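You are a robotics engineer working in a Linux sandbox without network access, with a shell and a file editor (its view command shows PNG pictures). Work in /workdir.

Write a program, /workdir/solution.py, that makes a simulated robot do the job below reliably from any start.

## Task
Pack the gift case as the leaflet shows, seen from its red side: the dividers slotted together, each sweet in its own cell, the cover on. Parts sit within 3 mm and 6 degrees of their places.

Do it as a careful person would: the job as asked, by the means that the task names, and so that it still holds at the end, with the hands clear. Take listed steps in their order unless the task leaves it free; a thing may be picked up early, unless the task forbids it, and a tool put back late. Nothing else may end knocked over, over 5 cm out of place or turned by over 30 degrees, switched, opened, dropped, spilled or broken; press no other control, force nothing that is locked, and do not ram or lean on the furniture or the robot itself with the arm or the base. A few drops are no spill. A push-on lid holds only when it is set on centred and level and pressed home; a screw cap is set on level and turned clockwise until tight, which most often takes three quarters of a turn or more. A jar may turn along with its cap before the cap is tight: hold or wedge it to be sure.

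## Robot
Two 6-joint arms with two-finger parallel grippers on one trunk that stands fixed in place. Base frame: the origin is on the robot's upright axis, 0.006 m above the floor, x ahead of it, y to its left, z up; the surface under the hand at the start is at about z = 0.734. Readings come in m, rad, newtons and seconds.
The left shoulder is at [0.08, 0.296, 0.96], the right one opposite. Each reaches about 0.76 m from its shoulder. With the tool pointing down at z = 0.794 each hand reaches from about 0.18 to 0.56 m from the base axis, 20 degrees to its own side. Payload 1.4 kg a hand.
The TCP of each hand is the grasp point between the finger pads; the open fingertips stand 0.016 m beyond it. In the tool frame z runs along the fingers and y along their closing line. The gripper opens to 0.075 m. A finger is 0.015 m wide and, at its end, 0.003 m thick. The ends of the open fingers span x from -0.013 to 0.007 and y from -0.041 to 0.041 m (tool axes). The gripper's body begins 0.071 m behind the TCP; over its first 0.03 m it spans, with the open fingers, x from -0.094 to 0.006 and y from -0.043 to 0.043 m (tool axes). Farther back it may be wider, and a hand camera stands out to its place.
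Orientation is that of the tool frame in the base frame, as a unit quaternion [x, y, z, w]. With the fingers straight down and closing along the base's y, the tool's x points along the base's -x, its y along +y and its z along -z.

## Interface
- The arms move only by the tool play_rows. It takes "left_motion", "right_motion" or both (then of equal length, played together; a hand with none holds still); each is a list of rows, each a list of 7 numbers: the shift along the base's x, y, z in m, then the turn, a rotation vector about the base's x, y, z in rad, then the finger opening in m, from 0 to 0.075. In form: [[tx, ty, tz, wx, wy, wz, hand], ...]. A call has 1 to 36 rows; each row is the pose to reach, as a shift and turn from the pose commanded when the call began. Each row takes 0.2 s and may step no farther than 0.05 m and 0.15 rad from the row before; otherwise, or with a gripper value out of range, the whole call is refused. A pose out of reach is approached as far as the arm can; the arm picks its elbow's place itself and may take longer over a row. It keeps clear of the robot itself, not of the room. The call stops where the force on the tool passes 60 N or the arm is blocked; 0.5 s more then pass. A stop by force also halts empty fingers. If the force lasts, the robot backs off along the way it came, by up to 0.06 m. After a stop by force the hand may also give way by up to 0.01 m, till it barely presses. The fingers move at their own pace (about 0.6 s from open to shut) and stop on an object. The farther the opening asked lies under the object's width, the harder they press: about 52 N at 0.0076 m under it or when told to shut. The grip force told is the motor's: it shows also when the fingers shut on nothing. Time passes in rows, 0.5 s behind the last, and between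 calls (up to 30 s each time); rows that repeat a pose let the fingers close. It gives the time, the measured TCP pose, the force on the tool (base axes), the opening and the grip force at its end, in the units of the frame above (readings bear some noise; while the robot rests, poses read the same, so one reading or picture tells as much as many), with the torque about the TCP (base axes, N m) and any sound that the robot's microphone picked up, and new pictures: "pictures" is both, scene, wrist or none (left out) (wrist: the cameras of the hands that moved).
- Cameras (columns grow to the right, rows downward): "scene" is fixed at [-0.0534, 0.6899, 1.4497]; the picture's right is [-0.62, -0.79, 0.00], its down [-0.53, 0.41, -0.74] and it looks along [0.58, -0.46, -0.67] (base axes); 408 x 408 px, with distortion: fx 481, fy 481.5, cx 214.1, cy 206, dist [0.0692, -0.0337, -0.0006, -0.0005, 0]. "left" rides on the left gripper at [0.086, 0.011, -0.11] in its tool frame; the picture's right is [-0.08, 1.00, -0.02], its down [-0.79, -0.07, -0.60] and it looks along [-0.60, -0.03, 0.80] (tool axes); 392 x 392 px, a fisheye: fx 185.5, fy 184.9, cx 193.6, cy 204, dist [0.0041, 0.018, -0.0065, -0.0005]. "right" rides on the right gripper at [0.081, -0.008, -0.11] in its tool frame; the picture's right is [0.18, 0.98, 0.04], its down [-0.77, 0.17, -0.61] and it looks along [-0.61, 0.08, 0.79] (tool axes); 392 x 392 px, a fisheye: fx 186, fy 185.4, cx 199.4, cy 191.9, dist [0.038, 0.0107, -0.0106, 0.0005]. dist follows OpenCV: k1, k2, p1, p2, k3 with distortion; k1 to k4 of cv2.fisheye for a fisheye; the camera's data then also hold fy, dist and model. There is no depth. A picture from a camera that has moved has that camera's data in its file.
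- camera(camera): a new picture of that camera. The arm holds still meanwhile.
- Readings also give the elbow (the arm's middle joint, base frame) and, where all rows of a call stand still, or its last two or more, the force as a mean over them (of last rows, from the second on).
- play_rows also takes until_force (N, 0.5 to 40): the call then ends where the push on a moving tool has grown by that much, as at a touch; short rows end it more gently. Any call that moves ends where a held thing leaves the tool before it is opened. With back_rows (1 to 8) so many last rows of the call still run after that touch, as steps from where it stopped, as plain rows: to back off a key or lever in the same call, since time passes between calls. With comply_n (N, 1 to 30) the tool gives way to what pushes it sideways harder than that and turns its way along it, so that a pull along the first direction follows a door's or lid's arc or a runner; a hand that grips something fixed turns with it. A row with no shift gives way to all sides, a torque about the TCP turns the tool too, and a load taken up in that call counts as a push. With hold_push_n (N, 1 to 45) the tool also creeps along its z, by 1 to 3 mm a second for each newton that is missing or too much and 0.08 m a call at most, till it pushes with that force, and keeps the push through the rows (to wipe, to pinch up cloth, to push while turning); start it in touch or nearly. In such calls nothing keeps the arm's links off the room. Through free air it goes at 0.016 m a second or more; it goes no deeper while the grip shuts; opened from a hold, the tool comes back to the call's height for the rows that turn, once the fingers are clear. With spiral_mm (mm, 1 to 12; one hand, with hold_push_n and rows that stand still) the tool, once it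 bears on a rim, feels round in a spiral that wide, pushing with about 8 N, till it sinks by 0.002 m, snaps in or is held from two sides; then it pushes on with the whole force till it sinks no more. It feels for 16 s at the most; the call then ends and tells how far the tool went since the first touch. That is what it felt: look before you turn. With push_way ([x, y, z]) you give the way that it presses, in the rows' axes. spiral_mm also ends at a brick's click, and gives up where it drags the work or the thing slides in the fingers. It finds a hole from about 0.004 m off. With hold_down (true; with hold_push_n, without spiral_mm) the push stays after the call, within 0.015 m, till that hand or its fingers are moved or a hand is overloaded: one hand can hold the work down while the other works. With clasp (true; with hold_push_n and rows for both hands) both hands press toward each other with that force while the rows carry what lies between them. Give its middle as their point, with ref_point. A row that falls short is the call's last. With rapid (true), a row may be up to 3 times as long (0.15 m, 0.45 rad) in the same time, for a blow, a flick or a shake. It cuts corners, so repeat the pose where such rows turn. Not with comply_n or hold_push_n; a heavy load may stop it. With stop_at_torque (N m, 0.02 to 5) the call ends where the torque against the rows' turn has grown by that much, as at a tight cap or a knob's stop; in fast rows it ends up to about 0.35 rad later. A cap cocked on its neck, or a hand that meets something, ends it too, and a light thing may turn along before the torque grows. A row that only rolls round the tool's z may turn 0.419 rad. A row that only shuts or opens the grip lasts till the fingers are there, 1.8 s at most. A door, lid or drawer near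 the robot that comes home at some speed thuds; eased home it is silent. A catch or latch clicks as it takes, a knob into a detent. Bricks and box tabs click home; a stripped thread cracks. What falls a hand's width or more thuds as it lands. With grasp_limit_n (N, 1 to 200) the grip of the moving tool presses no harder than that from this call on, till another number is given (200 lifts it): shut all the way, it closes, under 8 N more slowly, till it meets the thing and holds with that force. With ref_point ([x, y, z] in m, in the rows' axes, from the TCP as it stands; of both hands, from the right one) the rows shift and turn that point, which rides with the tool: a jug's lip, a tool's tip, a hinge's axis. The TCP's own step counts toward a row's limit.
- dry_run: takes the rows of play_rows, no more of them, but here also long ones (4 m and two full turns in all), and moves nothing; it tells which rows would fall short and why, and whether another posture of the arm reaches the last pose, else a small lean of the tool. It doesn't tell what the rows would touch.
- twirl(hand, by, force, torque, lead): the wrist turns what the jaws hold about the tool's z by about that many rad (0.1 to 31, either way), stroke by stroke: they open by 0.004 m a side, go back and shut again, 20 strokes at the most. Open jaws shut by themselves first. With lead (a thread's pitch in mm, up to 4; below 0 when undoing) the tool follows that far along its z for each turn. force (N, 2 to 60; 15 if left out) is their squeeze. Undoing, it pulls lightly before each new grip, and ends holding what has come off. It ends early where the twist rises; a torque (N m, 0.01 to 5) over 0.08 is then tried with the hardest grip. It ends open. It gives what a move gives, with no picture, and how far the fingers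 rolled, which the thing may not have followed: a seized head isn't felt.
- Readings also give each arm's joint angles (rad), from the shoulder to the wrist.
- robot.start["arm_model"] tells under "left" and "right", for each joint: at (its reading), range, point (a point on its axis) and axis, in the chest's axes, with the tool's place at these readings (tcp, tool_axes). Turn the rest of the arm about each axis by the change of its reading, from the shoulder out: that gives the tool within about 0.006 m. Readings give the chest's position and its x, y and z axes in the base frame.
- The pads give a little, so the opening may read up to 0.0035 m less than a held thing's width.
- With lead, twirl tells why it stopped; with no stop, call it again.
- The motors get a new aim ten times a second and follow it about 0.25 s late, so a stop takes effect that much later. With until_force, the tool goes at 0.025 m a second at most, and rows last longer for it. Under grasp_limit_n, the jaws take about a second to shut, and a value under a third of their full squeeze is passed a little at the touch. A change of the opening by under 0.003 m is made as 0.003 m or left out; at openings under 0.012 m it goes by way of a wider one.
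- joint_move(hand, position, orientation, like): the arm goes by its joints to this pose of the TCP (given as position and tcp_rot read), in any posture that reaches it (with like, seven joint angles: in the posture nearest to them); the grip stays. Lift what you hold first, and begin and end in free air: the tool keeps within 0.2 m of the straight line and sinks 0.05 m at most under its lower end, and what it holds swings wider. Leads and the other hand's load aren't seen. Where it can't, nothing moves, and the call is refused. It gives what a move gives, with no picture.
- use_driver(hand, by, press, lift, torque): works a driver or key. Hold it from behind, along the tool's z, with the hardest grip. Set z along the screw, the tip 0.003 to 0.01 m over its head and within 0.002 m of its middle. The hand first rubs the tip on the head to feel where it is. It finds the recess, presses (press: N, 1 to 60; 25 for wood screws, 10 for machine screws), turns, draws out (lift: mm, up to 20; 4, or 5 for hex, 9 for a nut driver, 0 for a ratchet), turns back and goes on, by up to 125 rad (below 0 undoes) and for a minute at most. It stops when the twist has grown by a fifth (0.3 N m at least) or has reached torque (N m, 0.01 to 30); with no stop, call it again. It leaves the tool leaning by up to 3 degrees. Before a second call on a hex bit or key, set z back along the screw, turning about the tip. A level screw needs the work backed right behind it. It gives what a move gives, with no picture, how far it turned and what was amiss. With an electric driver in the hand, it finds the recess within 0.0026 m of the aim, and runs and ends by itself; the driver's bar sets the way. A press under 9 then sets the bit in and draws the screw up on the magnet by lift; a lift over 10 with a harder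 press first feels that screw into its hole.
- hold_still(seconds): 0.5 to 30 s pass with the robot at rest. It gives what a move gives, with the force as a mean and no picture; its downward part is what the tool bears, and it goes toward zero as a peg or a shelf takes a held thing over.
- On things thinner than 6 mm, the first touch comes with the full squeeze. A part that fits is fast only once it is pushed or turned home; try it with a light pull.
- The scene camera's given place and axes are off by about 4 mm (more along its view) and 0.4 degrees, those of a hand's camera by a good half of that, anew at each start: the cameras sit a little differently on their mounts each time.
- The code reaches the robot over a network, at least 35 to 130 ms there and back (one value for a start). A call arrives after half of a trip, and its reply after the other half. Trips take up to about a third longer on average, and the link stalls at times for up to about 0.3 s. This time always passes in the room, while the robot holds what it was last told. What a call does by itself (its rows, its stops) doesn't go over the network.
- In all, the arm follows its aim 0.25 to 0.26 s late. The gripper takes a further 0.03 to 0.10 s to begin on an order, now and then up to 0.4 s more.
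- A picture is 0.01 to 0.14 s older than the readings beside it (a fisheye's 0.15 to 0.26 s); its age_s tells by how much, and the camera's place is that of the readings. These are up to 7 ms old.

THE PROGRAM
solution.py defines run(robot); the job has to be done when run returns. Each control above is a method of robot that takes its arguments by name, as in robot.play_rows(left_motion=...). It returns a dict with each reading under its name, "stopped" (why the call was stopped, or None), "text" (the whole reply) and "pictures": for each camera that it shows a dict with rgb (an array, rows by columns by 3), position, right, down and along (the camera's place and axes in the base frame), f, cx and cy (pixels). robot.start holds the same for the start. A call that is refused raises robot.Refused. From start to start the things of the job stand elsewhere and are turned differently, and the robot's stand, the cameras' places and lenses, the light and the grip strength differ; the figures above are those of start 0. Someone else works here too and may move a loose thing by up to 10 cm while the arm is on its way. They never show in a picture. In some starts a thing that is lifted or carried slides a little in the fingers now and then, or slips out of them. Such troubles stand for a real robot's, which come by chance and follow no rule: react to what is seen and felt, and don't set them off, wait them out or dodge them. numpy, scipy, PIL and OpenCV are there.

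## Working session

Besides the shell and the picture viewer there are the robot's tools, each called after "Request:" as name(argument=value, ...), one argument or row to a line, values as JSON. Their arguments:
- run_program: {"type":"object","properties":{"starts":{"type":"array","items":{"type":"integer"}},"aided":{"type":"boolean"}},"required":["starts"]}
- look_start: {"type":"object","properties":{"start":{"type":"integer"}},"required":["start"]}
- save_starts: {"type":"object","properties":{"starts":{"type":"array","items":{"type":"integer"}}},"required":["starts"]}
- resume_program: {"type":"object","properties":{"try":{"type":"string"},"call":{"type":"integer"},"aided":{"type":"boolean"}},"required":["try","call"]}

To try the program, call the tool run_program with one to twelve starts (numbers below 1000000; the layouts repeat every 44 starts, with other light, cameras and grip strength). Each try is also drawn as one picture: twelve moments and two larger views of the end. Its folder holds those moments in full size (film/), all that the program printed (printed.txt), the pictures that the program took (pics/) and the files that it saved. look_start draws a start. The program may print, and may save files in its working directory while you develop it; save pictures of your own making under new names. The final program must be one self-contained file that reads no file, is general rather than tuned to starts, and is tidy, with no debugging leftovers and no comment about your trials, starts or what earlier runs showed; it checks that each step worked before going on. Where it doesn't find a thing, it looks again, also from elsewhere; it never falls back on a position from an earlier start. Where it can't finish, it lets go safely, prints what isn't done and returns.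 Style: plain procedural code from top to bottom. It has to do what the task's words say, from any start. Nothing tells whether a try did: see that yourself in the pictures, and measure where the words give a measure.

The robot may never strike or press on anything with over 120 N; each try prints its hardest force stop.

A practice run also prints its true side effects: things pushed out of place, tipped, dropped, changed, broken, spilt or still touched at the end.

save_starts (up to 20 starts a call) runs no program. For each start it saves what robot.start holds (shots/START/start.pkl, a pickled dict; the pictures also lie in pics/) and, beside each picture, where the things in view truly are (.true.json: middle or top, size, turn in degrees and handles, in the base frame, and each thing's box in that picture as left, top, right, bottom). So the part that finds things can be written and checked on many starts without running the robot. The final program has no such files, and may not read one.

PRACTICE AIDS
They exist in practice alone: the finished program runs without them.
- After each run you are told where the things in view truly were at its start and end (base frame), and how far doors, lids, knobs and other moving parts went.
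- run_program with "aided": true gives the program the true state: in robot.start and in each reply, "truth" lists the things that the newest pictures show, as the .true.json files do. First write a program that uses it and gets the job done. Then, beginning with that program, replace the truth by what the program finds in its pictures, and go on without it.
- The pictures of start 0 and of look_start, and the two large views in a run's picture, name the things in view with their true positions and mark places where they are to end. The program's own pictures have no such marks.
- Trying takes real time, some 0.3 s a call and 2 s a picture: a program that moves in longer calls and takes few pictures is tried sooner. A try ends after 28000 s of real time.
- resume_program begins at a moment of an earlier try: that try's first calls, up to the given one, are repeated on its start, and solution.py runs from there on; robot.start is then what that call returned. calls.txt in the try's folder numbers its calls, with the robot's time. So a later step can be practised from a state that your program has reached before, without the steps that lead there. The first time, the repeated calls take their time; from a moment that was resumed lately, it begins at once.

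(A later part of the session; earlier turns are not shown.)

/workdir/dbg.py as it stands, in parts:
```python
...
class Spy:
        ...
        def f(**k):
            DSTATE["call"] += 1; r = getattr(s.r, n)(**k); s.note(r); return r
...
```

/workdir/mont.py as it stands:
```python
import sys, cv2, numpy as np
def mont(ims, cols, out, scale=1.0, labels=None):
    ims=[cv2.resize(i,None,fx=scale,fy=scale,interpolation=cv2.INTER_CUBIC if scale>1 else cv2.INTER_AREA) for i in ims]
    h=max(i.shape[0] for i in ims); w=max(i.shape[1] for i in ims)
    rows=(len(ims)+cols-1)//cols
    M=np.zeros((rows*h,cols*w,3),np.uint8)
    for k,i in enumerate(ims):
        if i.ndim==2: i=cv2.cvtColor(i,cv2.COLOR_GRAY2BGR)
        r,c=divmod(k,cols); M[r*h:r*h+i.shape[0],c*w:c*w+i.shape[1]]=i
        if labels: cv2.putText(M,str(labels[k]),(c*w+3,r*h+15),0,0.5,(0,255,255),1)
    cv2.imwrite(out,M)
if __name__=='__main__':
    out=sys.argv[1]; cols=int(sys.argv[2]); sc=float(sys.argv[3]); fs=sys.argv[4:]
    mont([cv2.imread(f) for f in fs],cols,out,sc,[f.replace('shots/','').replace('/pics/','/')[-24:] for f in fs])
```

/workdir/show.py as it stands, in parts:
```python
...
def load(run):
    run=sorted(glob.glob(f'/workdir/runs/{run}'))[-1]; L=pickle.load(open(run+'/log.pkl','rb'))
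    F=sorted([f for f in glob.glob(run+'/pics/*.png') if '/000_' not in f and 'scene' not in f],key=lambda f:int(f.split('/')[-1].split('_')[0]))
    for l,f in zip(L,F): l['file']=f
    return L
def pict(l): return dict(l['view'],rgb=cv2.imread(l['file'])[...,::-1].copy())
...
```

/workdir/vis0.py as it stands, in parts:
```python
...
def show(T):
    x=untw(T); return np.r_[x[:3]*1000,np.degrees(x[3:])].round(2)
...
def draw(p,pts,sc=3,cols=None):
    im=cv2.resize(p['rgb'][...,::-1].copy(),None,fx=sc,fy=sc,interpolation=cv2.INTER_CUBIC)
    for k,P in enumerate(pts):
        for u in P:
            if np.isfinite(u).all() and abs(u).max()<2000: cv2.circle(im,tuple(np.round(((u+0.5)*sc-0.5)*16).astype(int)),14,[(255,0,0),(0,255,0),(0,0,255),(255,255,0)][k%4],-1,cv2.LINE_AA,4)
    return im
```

View /workdir/runs/014_start24/film.png

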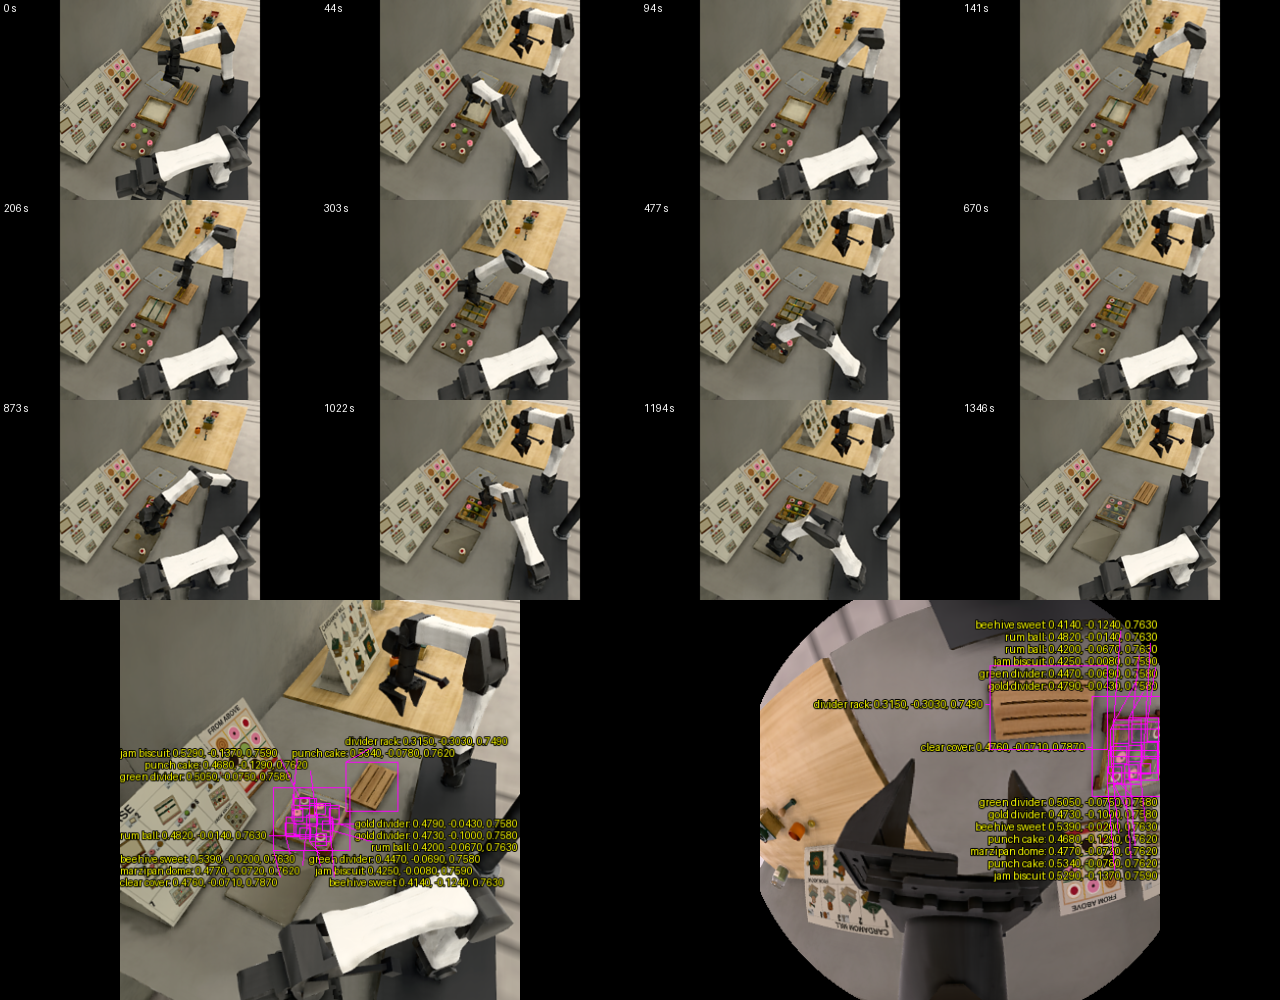

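```bash
cd /workdir && cat > seg.sh <<'E'
#!/bin/bash
# seg.sh run from to [width]
awk -v a=$2 -v b=$3 '{n=substr($1,2)+0} n>=a && n<=b' runs/$1/dbg.txt | sed -E "s/  +/ /g; s/\[ /[/g; s/\('(green|gold )', \[[-0-9, ]+\], 0\),? ?//g" | cut -c1-${4:-190}
E
chmod +x seg.sh; ./seg.sh 014_start24 137 149; echo ...; ./seg.sh 014_start24 231 258
```

```text
[137] mv r travel<park [252.3 -449.8 998.7] lag [1.7 0. -1.3] [2 2 3 -8 -5 -7] F [0.3, -0.1, 0.1] w 0.0134 0 
[138] mv l travel<look_at [591.6 224.4 842. ] lag [0.3 1.4 2.2] [-2 -9 9 -5 1 -6] F [0.3, 0.5, 0.8] w 0.0749 0 
[139] sweet 10 0.9284 [5.99 2.02]
[139] sweet 10 0.895 [5.99 5.93]
[139] sweet 11 0.8475 [2.04 5.76]
[139] sweet 12 1.1 [4.11 0. ]
[139] sweet 13 0.7477 [2.12 1.79]
[139] sweet 14 0.8935 [1.81 -0.37]
[139] fit item 0.9 63 [-0.15 0.66 -0.02 0.02 0.02 0.02]
[139] result (2, 2) 12 [65.7 305.6 4. ] 372.1 ('jam b', [66.9, 303.4, 15.4], 0)
[139] plan left 7.173 [44. -6.47 -51.47] [0. 0. 0.]
[140] mv l travel<take_sweet [569.8 229.5 823.4] lag [-0.2 -0.1 -3.4] [1 11 -9 10 2 -1] F [1.4, 0.3, -0.1] w 0.049 0 
[141] mv l glide<take_sweet [571. 229.3 805.6] lag [0.8 -1.5 4.8] [3 -9 -4 10 2 0] F [0.8, -0.7, 1.0] w 0.049 0.1 
[142] fit item 0.94 53 [1.18 -0.35 -1.9 -0.09 0.15 0.02]
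[143] mv l steer<take_sweet [570.2 230.4 796.1] lag [0.8 -0.9 2.9] [2 -5 -4 7 2 -1] F [0.8, -0.4, 0.3] w 0.049 0 
[144] mv l glide<take_sweet [571.3 230.6 772.1] lag [0.7 -0.2 4.3] [1 -10 -3 10 2 -2] F [0.9, 1.3, 1.2] w 0.049 0 
[145] fit item 0.2 49 [0.39 0.37 -0.41 -0.03 0.03 0.04]
[146] mv l glide<take_sweet [568.8 230.9 790.5] lag [-1.8 -0. -5.4] [1 11 -1 1 1 -1] F [0.2, -0.1, -2.1] w 0.049 0.1 
[147] mv l glide<take_sweet [570. 230.6 810.7] lag [-0.6 -0.4 -5.2] [2 14 -6 4 2 -1] F [-0.3, 0.5, -0.2] w 0.049 0.1 
[148] mv l travel<look_at [596.1 223.2 839.3] lag [0.7 -0.1 0.9] [0 8 -19 10 0 1] F [0.3, -0.1, 1.3] w 0.049 0 
[149] sweet 10 0.9378 [-0. 0.2]
[149] sweet 10 0.8941 [2.05 0.19]
[149] sweet 11 0.8823 [2.06 0.18]
[149] sweet 12 1.1 [0. 2.06]
[149] sweet 13 0.723 [2.06 0.19]
[149] sweet 14 0.8972 [-0.01 0.19]
[149] fit item 0.94 63 [0.26 -0.94 0.12 0.01 0.01 -0.01]
[149] result (2, 2) 12 [66.2 307. 4.1] 373.6 ('jam b', [66.9, 303.4, 15.4], 0)
[149] plan left 7.168 [44. -6.46 -51.46] [0. 0. 0.]
...
[231] sweet 10 0.9327 [-0.48 -3.53]
[231] sweet 10 0.8971 [-0.48 -1.47]
[231] sweet 11 0.8155 [-2.53 -3.53]
[231] sweet 12 1.1 [0. -2.06]
[231] sweet 13 0.7779 [1.58 -1.47]
[231] sweet 14 0.8839 [-0.48 -3.53]
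[231] fit item 0.98 63 [-0.42 -0.67 0.8 -0.01 -0.02 0. ]
[231] result (2, 2) 12 [65.9 304.7 4.4] 371.4 ('jam b', [66.9, 303.4, 15.4], 0)
[231] plan left 7.168 [44. -6.42 -51.42] [0. 0. 0.]
[232] mv l travel<take_sweet [568.5 231.1 821.9] lag [-1.2 -0.9 -3.9] [3 10 -9 14 3 -1] F [2.6, -0.1, -1.4] w 0.049 0 
[233] mv l glide<take_sweet [569. 229.8 801.1] lag [-0.3 -0.6 1.6] [2 -5 3 0 2 0] F [0.3, -0.6, 1.1] w 0.049 0.1 
[234] fit item 0.62 53 [0.2 1.51 -0.17 0.07 0.01 0.07]
[235] mv l steer<take_sweet [569. 229.1 797.2] lag [-0.5 -1.2 2.4] [3 -8 6 -3 2 0] F [0.2, 0.5, 0.9] w 0.049 0.2 
[236] mv l steer<take_sweet [569.1 229.9 794.4] lag [-0.7 -1.4 1.1] [4 -5 8 -8 4 0] F [-0.2, 0.5, 0.8] w 0.049 0 
[237] mv l glide<take_sweet [571.6 229.9 772.4] lag [2.1 -1.4 5.1] [2 -9 -5 6 0 0] F [0.2, 0.2, 0.7] w 0.049 0 
[238] fit item 0.43 49 [0.61 1.06 -0.66 -0. 0.04 0.09]
[239] mv l steer<take_sweet [569.4 230.4 764.4] lag [1.3 -2.4 3. ] [5 -5 -4 3 1 1] F [0.5, 1.2, -0.2] w 0.049 0.2 
[240] mv l grip<take_sweet [569.2 231.5 763.4] lag [1. -1.5 2. ] [3 -3 1 -4 1 2] F [-0.1, 1.1, 0.0] w 0.0365 2.8 
[241] mv l glide<take_sweet [566.9 231.8 788.3] lag [-3. 0.5 -6.6] [0 12 1 3 0 1] F [1.6, 0.4, -1.8] w 0.0365 2.7 
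[242] mv l glide<take_sweet [568.2 231.9 808.7] lag [-1.9 -1.3 -6.2] [4 14 -5 7 4 2] F [-0.5, 0.0, -0.9] w 0.0365 3.1 
[243] mv l travel<put_sweet [520.2 -130.4 817.6] lag [-0.6 0.5 2.3] [2 -10 10 -3 9 8] F [1.6, -1.3, -0.1] w 0.0365 3.1 
[244] mv l glide<put_sweet [520.4 -131.4 805.1] lag [0.2 0.4 3.6] [0 -4 -7 14 6 5] F [-1.8, 1.3, 0.2] w 0.0365 3.2 
[244] now [-0.07 -0.1 39.59 0.02 0.14 0.36]
[245] fit held 0.25 20 [0.03 -0. 0.5 -0.01 0. 0. ]
[245] fit case 0.58 535 [2.31 -2.04 0.58 -0.63 -0.37 -0.28]
[246] mv l glide<put_sweet [521. -133. 791.6] lag [0.9 0.5 2.9] [-1 -4 -3 6 3 1] F [-1.0, 0.8, 0.9] w 0.0365 2.1 
[246] now [0.59 -1.06 26.96 0.02 -0.07 -0.01]
[247] fit held 0.25 20 [0.05 -0.02 1.06 -0.01 -0.01 0. ]
[247] fit case 0.52 509 [0.17 -0.21 -0.54 -0.11 -0.14 -0.21]
[248] mv l glide<put_sweet [521.1 -132.2 768.6] lag [-0.1 0.2 2.9] [0 -5 -4 12 2 2] F [-1.2, 0.0, 0.6] w 0.0365 3 
[249] mv l steer<put_sweet [522.2 -133.3 768.4] lag [0.7 -1. 5.2] [1 -6 -8 11 2 3] F [3.5, -3.5, 0.1] w 0.0365 2.3 
[250] mv l steer<put_sweet [523. -133.7 766.6] lag [2. -2.5 5.6] [1 -8 4 -15 1 4] F [0.6, -1.1, 0.5] w 0.0365 2.4 
[251] mv l steer<put_sweet [522.2 -132.8 766.5] lag [1.9 -3.6 6.3] [3 -10 6 -19 2 5] F [-1.6, 1.1, 0.7] w 0.0365 2.8 
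[252] mv l steer<put_sweet [521.7 -132.5 766.8] lag [2.1 -3.8 7.3] [2 -10 3 -16 -1 4] F [-0.6, 0.2, 0.5] w 0.0365 3.1 
[252] now [0.62 -0.31 2.21 -0.03 -0.12 -0.11]
[253] mv l grip<let_go [521.6 -132. 767.2] lag [1.9 -3.4 7.7] [2 -9 -5 -4 3 7] F [-2.8, 1.0, 0.6] w 0.0416 0 
[254] mv l glide<let_go [520.9 -130.7 819.4] lag [-0.5 1.8 -8. ] [-2 15 -4 3 -1 -1] F [-0.4, -0.5, -0.1] w 0.0416 0.1 
[255] mv l travel<park [509.7 297.6 928.8] lag [2.5 -2.1 -3.3] [6 10 -2 -10 6 5] F [1.2, -0.9, -0.6] w 0.0416 0 
[256] mv l travel<park [253.6 451.1 998.6] lag [2.6 0.5 -1.2] [4 3 1 -10 -1 2] F [0.8, -0.1, 0.5] w 0.0416 0.1 
[257] mv r travel<look_at [549.3 -127.4 834.6] lag [0.5 -1.8 2.6] [-5 -4 -3 6 -6 -1] F [-0.2, -0.5, -0.2] w 0.0134 0 
[258] fit case 0.64 681 [-0.16 -1.46 1.07 -0.04 -0.28 0.01]
[258] sweet 12 1.099 [2.06 0. ]
[258] fit item 0.88 65 [-0.76 0.32 0.04 -0. -0. -0.03]
[258] result (2, 2) 12 [57.5 -56.6 5.8] 1.397 ('jam b', [57.3, -56.9, 16.4], 0)
```

```bash
cd /workdir && grep -E '^\[[0-9]+\] (STEP|result|cover|END|cpu)' runs/014_start20/dbg.txt | sed -E "s/\('(green|gold )', \[[-0-9, ]+\], 0\),? ?//g" | cut -c1-110 | tail -32; ./seg.sh 014_start20 605 619
```

```text
[216] result (2, 2) 12 [ 57.4 -56.9   5.8] 1.307 ('jam b', [59.2, -56.0, 17.2], 0)
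[219] result (2, 1) 11 [ 31.8 257.3   3.8] 238.8 ('punch', [33.4, 252.9, 18.3], 0)
[244] result (2, 1) 11 [58.1 -5.1  5.8] 5.052 ('punch', [58.1, -4.3, 19.4], 0)
[261] result (2, 1) 11 [61.9 -6.3  5.8] 7.845 ('punch', [61.3, -6.5, 19.4], 0)
[278] result (2, 1) 11 [62.5 -7.1  5.8] 8.772 ('punch', [62.4, -7.5, 19.4], 0)
[309] result (2, 1) 11 [56.7 -4.2  5.8] 3.945 ('punch', [57.0, -3.2, 19.4], 0)
[341] result (2, 1) 11 [63.8  1.7  5.8] 7.223 ('punch', [63.5, 2.2, 19.4], 0)
[369] result (2, 1) 11 [59.1 -1.4  5.8] 2.991 ('punch', [59.2, -1.1, 19.4], 0)
[391] result (2, 1) 11 [58.3 -1.   5.8] 2.17 ('punch', [58.1, 0.0, 19.4], 0)
[401] result (2, 1) 11 [58.2 -0.9  5.8] 2.05 ('punch', [58.1, 0.0, 19.4], 0)
[404] result (2, 0) 10 [ 94.4 370.6   3.2] 294.2 ('beehi', [93.6, 364.8, 20.4], 0)
[433] result (2, 0) 10 [56.4 52.6  5.8] 3.341 ('beehi', [55.8, 51.8, 20.4], 0)
[442] result (2, 0) 10 [55.4 53.4  5.8] 2.715 ('beehi', [55.8, 51.8, 20.4], 0)
[447] result (2, 0) 10 [54.7 54.9  5.8] 1.823 ('beehi', [55.8, 51.8, 20.4], 0)
[447] STEP middle row of sweets
[449] result (1, 2) 11 [-12.4 323.9   3.9] 353.4 ('punch', [-9.5, 319.8, 18.3], 0)
[475] result (1, 2) 11 [  0.7 -58.6   5.8] 2.358 ('punch', [1.1, -59.2, 19.4], 0)
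[489] result (1, 2) 11 [  1.6 -58.2   5.8] 2.426 ('punch', [1.1, -59.2, 19.4], 0)
[515] result (1, 2) 11 [  1.9 -55.6   5.8] 1.826 ('punch', [1.2, -56.0, 19.4], 0)
[518] result (1, 1) 14 [ -8.4 409.1   3.4] 380.1 ('marzi', [-4.8, 404.7, 19.4], 0)
[549] result (1, 1) 14 [ 1.2 -2.6  5.8] 2.631 ('marzi', [1.0, -2.2, 19.4], 0)
[575] result (1, 1) 14 [ 3.8 -0.2  5.8] 3.498 ('marzi', [4.3, 0.0, 19.4], 0)
[580] result (1, 1) 14 [ 3.7 -0.4  5.8] 3.414 ('marzi', [4.3, 0.0, 19.4], 0)
[585] result (1, 1) 14 [ 3.4 -0.5  5.8] 3.217 ('marzi', [4.3, 0.0, 19.4], 0)
[590] result (1, 1) 14 [ 3.5 -0.4  5.8] 3.274 ('marzi', [4.3, 0.0, 19.4], 0)
[595] result (1, 1) 14 [ 3.6 -0.4  5.8] 3.391 ('marzi', [4.3, 0.0, 19.4], 0)
[600] result (1, 1) 14 [ 3.6 -0.3  5.8] 3.358 ('marzi', [4.3, 0.0, 19.4], 0)
[605] result (1, 1) 14 [ 3.4 -0.4  5.8] 3.221 ('marzi', [4.3, 0.0, 19.4], 0)
[610] result (1, 1) 14 [ 3.5 -0.4  5.8] 3.245 ('marzi', [4.3, 0.0, 19.4], 0)
[615] result (1, 1) 14 [ 3.7 -0.3  5.8] 3.399 ('marzi', [4.3, 0.0, 19.4], 0)
[619] END [('punch', [58, 1, 19], 0), ('punch', [2, -55, 19], 0), ('gold ', [0, -28, 15], 6), ('gift ', [0, 0,
[619] cpu 42.66
[605] fit case 0.69 719 [1.15 -1.29 0.98 0.11 -0.26 -0.18]
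[605] sweet 10 0.4342 [-0.03 5.72]
[605] sweet 11 0.9496 [-0.03 0.15]
[605] sweet 11 0.9502 [-0.03 0.15]
[605] sweet 12 1.099 [-0.03 0.15]
[605] sweet 14 0.968 [0. 1.86]
[605] fit item 0.51 41 [-0.16 -2.17 0.02 0. 0. 0. ]
[605] result (1, 1) 14 [3.4 -0.4 5.8] 3.221 ('marzi', [4.3, 0.0, 19.4], 0)
[605] plan right 2.417 [8. 0.47 0.47] [0. 0. 0.]
[606] mv r travel<take_sweet [473.7 -55.8 811. ] lag [-1.3 1.4 -2.6] [2 11 -10 6 -5 -6] F [0.5, 0.7, -0.6] w 0.0372 0.1 
[607] mv r glide<take_sweet [474.7 -56.4 792.3] lag [-0.7 1.6 5. ] [2 -14 7 0 -6 -4] F [-0.3, -1.3, 0.6] w 0.0372 0.1 
[608] fit item 0.02 42 [0.26 0.19 0.13 0.02 -0.04 0. ]
[609] mv r travel<look_at [507.9 -38.1 821.6] lag [1.2 -1.5 1.3] [-2 0 -5 4 6 7] F [-0.3, 0.0, 0.8] w 0.0372 0.1 
[610] fit case 0.67 719 [1.08 -0.92 0.9 0.18 -0.27 -0.23]
[610] sweet 10 0.4582 [-0.15 -0.07]
[610] sweet 11 0.9475 [-0.15 -0.06]
[610] sweet 11 0.9375 [-0.15 -0.06]
[610] sweet 12 1.099 [-0.15 -0.06]
[610] sweet 14 0.9651 [0. 1.86]
[610] fit item 0.56 41 [0.03 -2.01 0.03 0. 0. -0. ]
[610] result (1, 1) 14 [3.5 -0.4 5.8] 3.245 ('marzi', [4.3, 0.0, 19.4], 0)
[610] plan right 2.401 [8. 0.47 0.47] [0. 0. 0.]
[611] mv r travel<take_sweet [473.1 -55.8 810.7] lag [-1.8 1.2 -2.9] [3 5 2 -2 -6 -6] F [1.3, 0.7, 0.0] w 0.0372 0.1 
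[612] mv r glide<take_sweet [474.9 -55.8 792.1] lag [-0.7 2.4 4.8] [3 -10 0 4 -8 -4] F [-0.8, -0.1, 0.2] w 0.0372 0 
[613] fit item 0.05 43 [-0.61 -1.32 -0.31 -0.12 0.12 -0.04]
[614] mv r travel<look_at [508.6 -37.9 824.1] lag [1.9 -1.6 3.8] [-4 -5 -6 5 4 7] F [-2.6, -1.2, -0.5] w 0.0372 0.1 
[615] fit case 0.69 721 [1.09 -0.89 0.77 0.14 -0.22 -0.27]
[615] sweet 10 0.3885 [0.02 -5.5 ]
[615] sweet 11 0.9546 [0.02 0.08]
[615] sweet 11 0.9374 [0.02 0.08]
[615] sweet 12 1.099 [0.02 0.08]
[615] sweet 14 0.9652 [0. 1.86]
[615] fit item 0.59 41 [0.18 -1.87 0.02 0. -0. 0. ]
[615] result (1, 1) 14 [3.7 -0.3 5.8] 3.399 ('marzi', [4.3, 0.0, 19.4], 0)
[615] plan right 2.287 [8. 0.47 0.47] [0. 0. 0.]
[616] mv r travel<take_sweet [473.6 -55.6 811. ] lag [-1.4 1.2 -2.5] [2 4 3 -3 -5 -5] F [1.8, 0.5, -0.4] w 0.0372 0.1 
[617] mv r glide<take_sweet [475.2 -55. 792. ] lag [-0.4 2.8 4.7] [4 -11 1 1 -5 -3] F [-2.1, -0.1, -0.5] w 0.0372 0.1 
[618] fit item 0.14 43 [-0.79 -1.18 -0.38 -0.12 0.14 -0.04]
[619] mv r travel<park [251.4 -451.3 1000. ] lag [1.5 -1.1 -0.2] [1 4 -4 -3 4 9] F [0.9, 0.7, 0.7] w 0.0372 0.1 
[619] END [('punch', [58, 1, 19], 0), ('punch', [2, -55, 19], 0), ('gold ', [0, -28, 15], 6), ('gift ', [0, 0, 14], 0), ('marzi', [4, 0, 19], 0), ('jam b', [58, -58, 17], 0), ('beehi', [56, 
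[619] cpu 42.66
```

```bash
cd /workdir && cat > crop.py <<'E'
"crop.py cols half scale run:call,call ... : raw and overlay crops round the item/held fit"
import sys,cv2,numpy as np,show
from mont import mont
from vis0 import draw
cols,half,sc=map(int,sys.argv[1:4]); ims=[];names=[]
for a in sys.argv[4:]:
    run,calls=a.split(':'); L={l['call']:l for l in show.load(run)}
    for c in map(int,calls.split(',')):
        l=L[c]; f=[f for f in l['fits'] if f[0] in('item','held')][0]; u,v=(f[1].mean(0)).astype(int); u=np.clip(u,half,392-half); v=np.clip(v,half,392-half)
        for pts in ([],[f[1][~f[2]],f[1][f[2]]]):
            ims.append(draw(show.pict(l),pts,sc)[(v-half)*sc:(v+half)*sc,(u-half)*sc:(u+half)*sc]); names.append(f'{run[-2:]}:{c}')
mont(ims,cols,'v/a.png',1,names)
E
python3 crop.py 6 40 3 014_start24:139,142,145,245,258,559 014_start20:605,608,613,433,442,447
```

```text
(no output)
```

View /workdir/v/a.png

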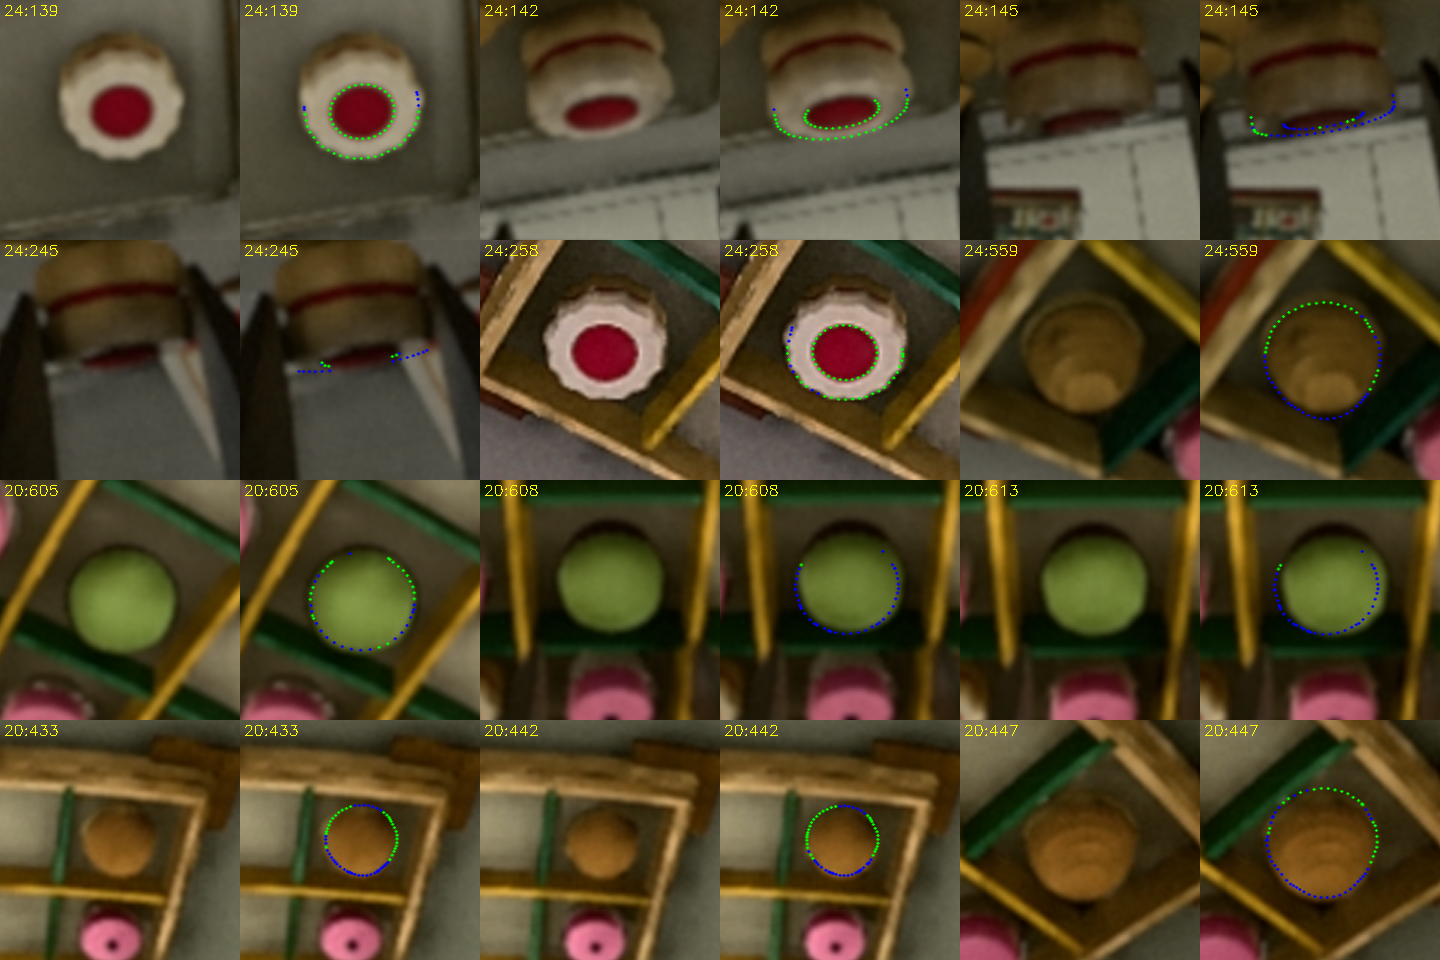

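```bash
cd /workdir && ./seg.sh 014_start20 219 262 | grep -v '] sweet' | sed -E 's/<(take|put)_sweet//'; ./seg.sh 014_start20 324 339 | grep -v '] sweet' | sed -E 's/<(take|put)_sweet//'
```

```text
[219] fit item 1 35 [2.88 0.61 -0.4 -0. -0.05 -0.06]
[219] result (2, 1) 11 [31.8 257.3 3.8] 238.8 ('punch', [33.4, 252.9, 18.3], 0)
[219] plan left 4.519 [28. -14.71 -44.71] [0. 0. 0.]
[220] mv l travel [497.1 177.1 809.7] lag [-0.7 -1.3 -2.4] [2 9 -7 7 -2 3] F [2.4, -0.6, -0.7] w 0.044 0 
[221] mv l glide [498.7 178.7 788.8] lag [0.6 -1.6 2.8] [3 -5 -4 5 -1 0] F [-0.9, -0.5, 1.0] w 0.044 0 
[222] fit item 1 33 [-0.38 0.94 -1.57 0.02 0.14 0.05]
[223] mv l steer [497.8 180.8 783.1] lag [-0.2 -1.7 2.9] [2 -6 -3 8 -4 0] F [-0.1, -1.4, 1.4] w 0.044 0.1 
[224] mv l glide [499.5 180.1 755.7] lag [1.2 -0.8 2.4] [1 -4 -3 3 1 1] F [-0.3, 0.3, 0.8] w 0.044 0 
[225] fit item 0.86 29 [0.1 0.04 -0.96 0.02 0.08 0.01]
[226] mv l steer [497.6 180.7 752.5] lag [0.2 -0.7 2.9] [0 -7 -3 9 -2 1] F [0.8, -0.2, -0.4] w 0.044 0.1 
[227] mv l steer [496.7 181. 749.7] lag [-1.4 -0.3 1.3] [1 -5 1 8 -1 1] F [-1.0, -0.4, 0.1] w 0.044 0.1 
[228] mv l steer [499. 181. 750.3] lag [-0.8 -0.8 0.9] [3 -3 0 5 2 1] F [-0.6, 0.3, 0.4] w 0.044 0.1 
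[229] mv l grip [499.7 180.8 750.4] lag [0.1 -0.5 1. ] [1 -2 -2 4 1 0] F [-0.8, 0.6, 0.7] w 0.0277 2.9 
[230] mv l glide [496.2 182. 775.9] lag [-2.5 0.3 -5. ] [2 8 8 -8 3 -1] F [-0.4, 0.9, -1.2] w 0.0277 2.1 
[231] mv l glide [496.5 182.1 796.4] lag [-2. 1.1 -4.6] [0 6 9 -9 3 0] F [1.4, -0.3, -1.0] w 0.0277 2.1 
[232] mv l travel [525.7 -53.3 805. ] lag [1.4 1.6 2.2] [-2 -7 6 -2 6 4] F [-1.8, 2.1, 0.1] w 0.0277 2.6 
[233] mv l glide [526. -54.6 793.8] lag [2. 1. 4.5] [-2 0 -18 18 8 5] F [-0.1, 0.5, 0.6] w 0.0277 2 
[233] now [0.58 2.26 40.55 0.26 0.02 0.55]
[234] fit held 0.64 11 [-0.29 -0.03 -1.56 0. -0. -0. ]
[234] fit case 0.42 639 [1.51 0.59 0.27 -0.48 -0.25 -0.18]
[235] mv l glide [523.6 -55.6 779.1] lag [-0.1 1. 0. ] [0 -1 1 2 6 4] F [0.8, 0.1, -0.7] w 0.0277 2.1 
[235] now [-0.68 -0.43 24.06 0.09 0.15 0.24]
[236] fit held 0.55 11 [-0.01 -0.01 -0.13 0. -0. -0. ]
[236] fit case 0.46 681 [0.38 -0.06 0.09 -0.35 -0.02 -0.15]
[237] mv l glide [523.2 -55.7 758.9] lag [-0.9 0.5 2.5] [2 -4 -4 13 8 5] F [-1.0, 1.3, -0.7] w 0.0277 3.3 
[238] mv l steer [524.5 -57.6 758. ] lag [-0.3 -1.1 3.6] [3 -9 4 0 6 4] F [0.2, 0.5, -0.8] w 0.0277 2.8 
[239] mv l steer [524.1 -56.3 756.4] lag [-0.6 -1.3 3.3] [3 -10 7 -3 4 3] F [-0.8, 0.3, 0.1] w 0.0277 2.4 
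[239] now [0.26 -0.67 1.03 -0.08 -0.14 -0.15]
[240] mv l grip<let_go [524.1 -56.4 756. ] lag [-0.4 -1.2 2.9] [3 -5 -1 4 5 5] F [-2.1, 1.5, 0.0] w 0.0375 0.1 
[241] mv l glide<let_go [522.6 -54.8 809.5] lag [-2. 1.3 -6.6] [1 6 12 -7 1 -1] F [0.2, 0.4, -0.5] w 0.0375 0 
[242] mv l travel<park [253.2 450.9 998.6] lag [2.6 0.7 -1.3] [6 4 0 -9 4 3] F [1.6, -0.7, 0.3] w 0.0375 0 
[243] mv r travel<look_at [547.9 -44.7 828.6] lag [0.3 -1.3 3.9] [-2 -4 -7 11 0 0] F [-0.5, -0.5, -0.7] w 0.037 0 
[244] fit case 0.73 642 [0.9 -1.66 2.19 0. -0.21 -0.13]
[244] fit item 1 39 [0.77 0.54 0.07 -0. -0. 0.01]
[244] result (2, 1) 11 [58.1 -5.1 5.8] 5.052 ('punch', [58.1, -4.3, 19.4], 0)
[244] plan right 5 [20. 37.77 0.27] [0. 0. 0.]
[245] mv r travel [526.2 -64.3 813.8] lag [0.7 0.9 -1.3] [2 13 -20 12 4 5] F [1.2, 1.3, -0.8] w 0.037 0.1 
[246] mv r glide [526.2 -64.7 792.5] lag [0.4 1.3 4. ] [3 -8 -1 3 4 5] F [-6.3, -2.1, -0.1] w 0.037 0.1 
[247] fit item 0.95 39 [-2.99 0.08 -1.54 -0.11 0.38 0.08]
[248] mv r steer [525.3 -65.6 785.2] lag [0.2 0.8 3. ] [2 -2 -8 10 4 1] F [-0.6, -0.6, 0.7] w 0.037 0.1 
[249] mv r glide [527.8 -64.7 766.9] lag [2.3 1.2 10.5] [0 -18 -9 15 -1 -4] F [-0.9, -0.8, 2.4] w 0.037 0.1 
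[250] fit item 0.59 29 [-0.12 0.91 0.36 0.06 -0.03 0.06]
[251] mv r steer [528.1 -65.1 765.7] lag [4.3 2.3 19.3] [1 -33 -14 27 2 0] F [-6.6, -1.3, 6.9] w 0.037 0.1 
[252] mv r steer [528.1 -65.1 765.7] lag [6.7 3. 28.2] [-1 -51 -15 35 0 3] F [-1.2, 0.2, 11.2] w 0.037 0.1 
[253] mv r steer [528.4 -64.9 765.6] lag [6.9 3.4 31.3] [0 -55 -21 45 0 6] F [-1.4, -1.2, 11.6] w 0.037 0.2 
[254] mv r steer [528.4 -65. 765.6] lag [7.8 4. 32.5] [1 -57 -22 44 2 6] F [-4.0, -0.8, 10.1] w 0.037 0 
[255] mv r steer [528.4 -64.9 765.5] lag [8.6 3.4 32.8] [-1 -57 -24 44 3 9] F [-3.9, -1.3, 10.6] w 0.037 0.1 
[256] mv r grip [531. -64.6 765.5] lag [11.4 3.4 32.6] [-2 -55 -25 34 7 5] F [-1.9, -1.8, 8.1] w 0.0249 2.5 
[257] mv r grip [528.4 -62.2 765.8] lag [8.4 6.9 32.9] [4 -60 -16 30 -2 5] F [-3.4, -0.5, 9.6] w 0.0378 0 
[258] mv r glide [522.7 -65. 778.6] lag [-2. -0.2 -5.6] [1 14 -5 4 0 0] F [-0.6, -0.3, 0.0] w 0.0378 0 
[259] mv r glide [524.6 -64.7 800. ] lag [-0.4 0.6 -4.3] [0 13 -9 2 -4 3] F [-2.5, -0.5, -0.5] w 0.0378 0.1 
[260] mv r travel<look_at [550.9 -50.3 828.4] lag [1.3 -1.7 2.3] [-7 -5 2 0 -12 -5] F [-2.1, -1.7, -0.1] w 0.0378 0 
[261] fit case 0.76 655 [1.88 1.37 1.94 0.32 -0.46 -0.21]
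[261] fit item 1 35 [1.9 -1.12 0.04 -0. -0. -0. ]
[261] result (2, 1) 11 [61.9 -6.3 5.8] 7.845 ('punch', [61.3, -6.5, 19.4], 0)
[261] plan right 4.508 [20. 0.29 0.29] [0. 0. 0.]
[262] mv r travel [528.1 -64.4 811.5] lag [-0.7 -0.1 -3.8] [-1 9 -3 0 -6 -2] F [0.5, -0.2, 0.4] w 0.0378 0 
[324] mv r glide [522.4 -65.3 797.3] lag [-2.2 -0.7 -7. ] [1 9 10 -8 1 5] F [-0.4, 0.5, -0.5] w 0.0258 2.5 
[325] mv r travel [527.1 -60.3 807.2] lag [0.1 0.1 -1.3] [-1 -6 17 -16 -5 -2] F [4.3, 2.1, 0.5] w 0.0258 3 
[326] mv r glide [526.7 -59.3 798.6] lag [0.2 -0.8 4.4] [-4 -9 0 7 -7 -2] F [0.3, 0.1, -0.4] w 0.0258 2.9 
[326] now [0.31 -0.71 40.41 0.34 0.04 -0.01]
[327] fit held 0.7 10 [-0.25 0.01 -0.89 -0. -0. 0. ]
[327] fit case 0.66 743 [-0.14 -0.19 -0.32 0.14 -0.09 0.05]
[328] mv r glide [526.9 -59. 787. ] lag [0.3 -0.5 4. ] [-3 -8 -1 7 -5 -1] F [-0.9, 0.0, 0.1] w 0.0258 2.7 
[329] mv r steer [527.3 -58.1 783.5] lag [1. -0.2 3.6] [-4 -7 0 2 -9 0] F [0.4, -0.1, -0.1] w 0.0258 2.6 
[329] now [0.76 0.49 24.51 0.37 -0.05 -0.04]
[330] fit held 0.5 10 [0.01 0.01 -0.01 -0. -0. -0. ]
[330] fit case 0.65 719 [-0.44 -0.11 -0.32 0.09 -0.1 -0.03]
[331] mv r glide [527.6 -57.6 764.4] lag [0.9 1. 4.3] [-1 -6 -6 7 -7 -1] F [0.8, 0.1, 1.3] w 0.0258 2.3 
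[332] mv r steer [527.8 -57.4 762.4] lag [2.1 1.6 5.6] [-2 -11 0 -1 -10 -1] F [1.4, 1.6, 1.8] w 0.0258 2.9 
[333] mv r steer [527.7 -57.2 762.4] lag [3. 2.6 7.3] [-3 -16 3 -6 -14 -2] F [2.0, 0.7, 0.5] w 0.0258 2.5 
[334] mv r steer [527.8 -57.6 762.2] lag [4. 3.1 9. ] [-1 -18 0 -5 -8 -1] F [-1.8, -1.6, 0.2] w 0.0258 2.5 
[335] mv r steer [527.8 -57.4 761.9] lag [5.1 3.8 10.3] [0 -18 -6 -4 -7 -1] F [1.1, 0.8, 2.2] w 0.0258 2.1 
[336] mv r steer [527.7 -57.4 761.9] lag [6.2 4.2 11.7] [0 -19 -9 -3 -4 0] F [0.0, -0.5, 0.7] w 0.0258 2.4 
[337] mv r steer [527.7 -57.4 761.5] lag [7.5 4.6 12.7] [1 -22 -8 -8 0 -1] F [5.0, 2.5, 4.5] w 0.0258 2.3 
[337] now [1.43 1.01 2.45 -0. -0.45 0.05]
[338] mv r grip<let_go [525.5 -57.7 757.6] lag [5.7 3.6 8.9] [-1 -13 -11 -3 -6 -1] F [-0.1, -0.5, -0.1] w 0.0378 0.1 
[339] mv r glide<let_go [524.3 -57.8 813.2] lag [-1.1 0.1 -4.3] [1 1 16 -14 1 1] F [-0.3, 0.0, -1.8] w 0.0378 0 
```

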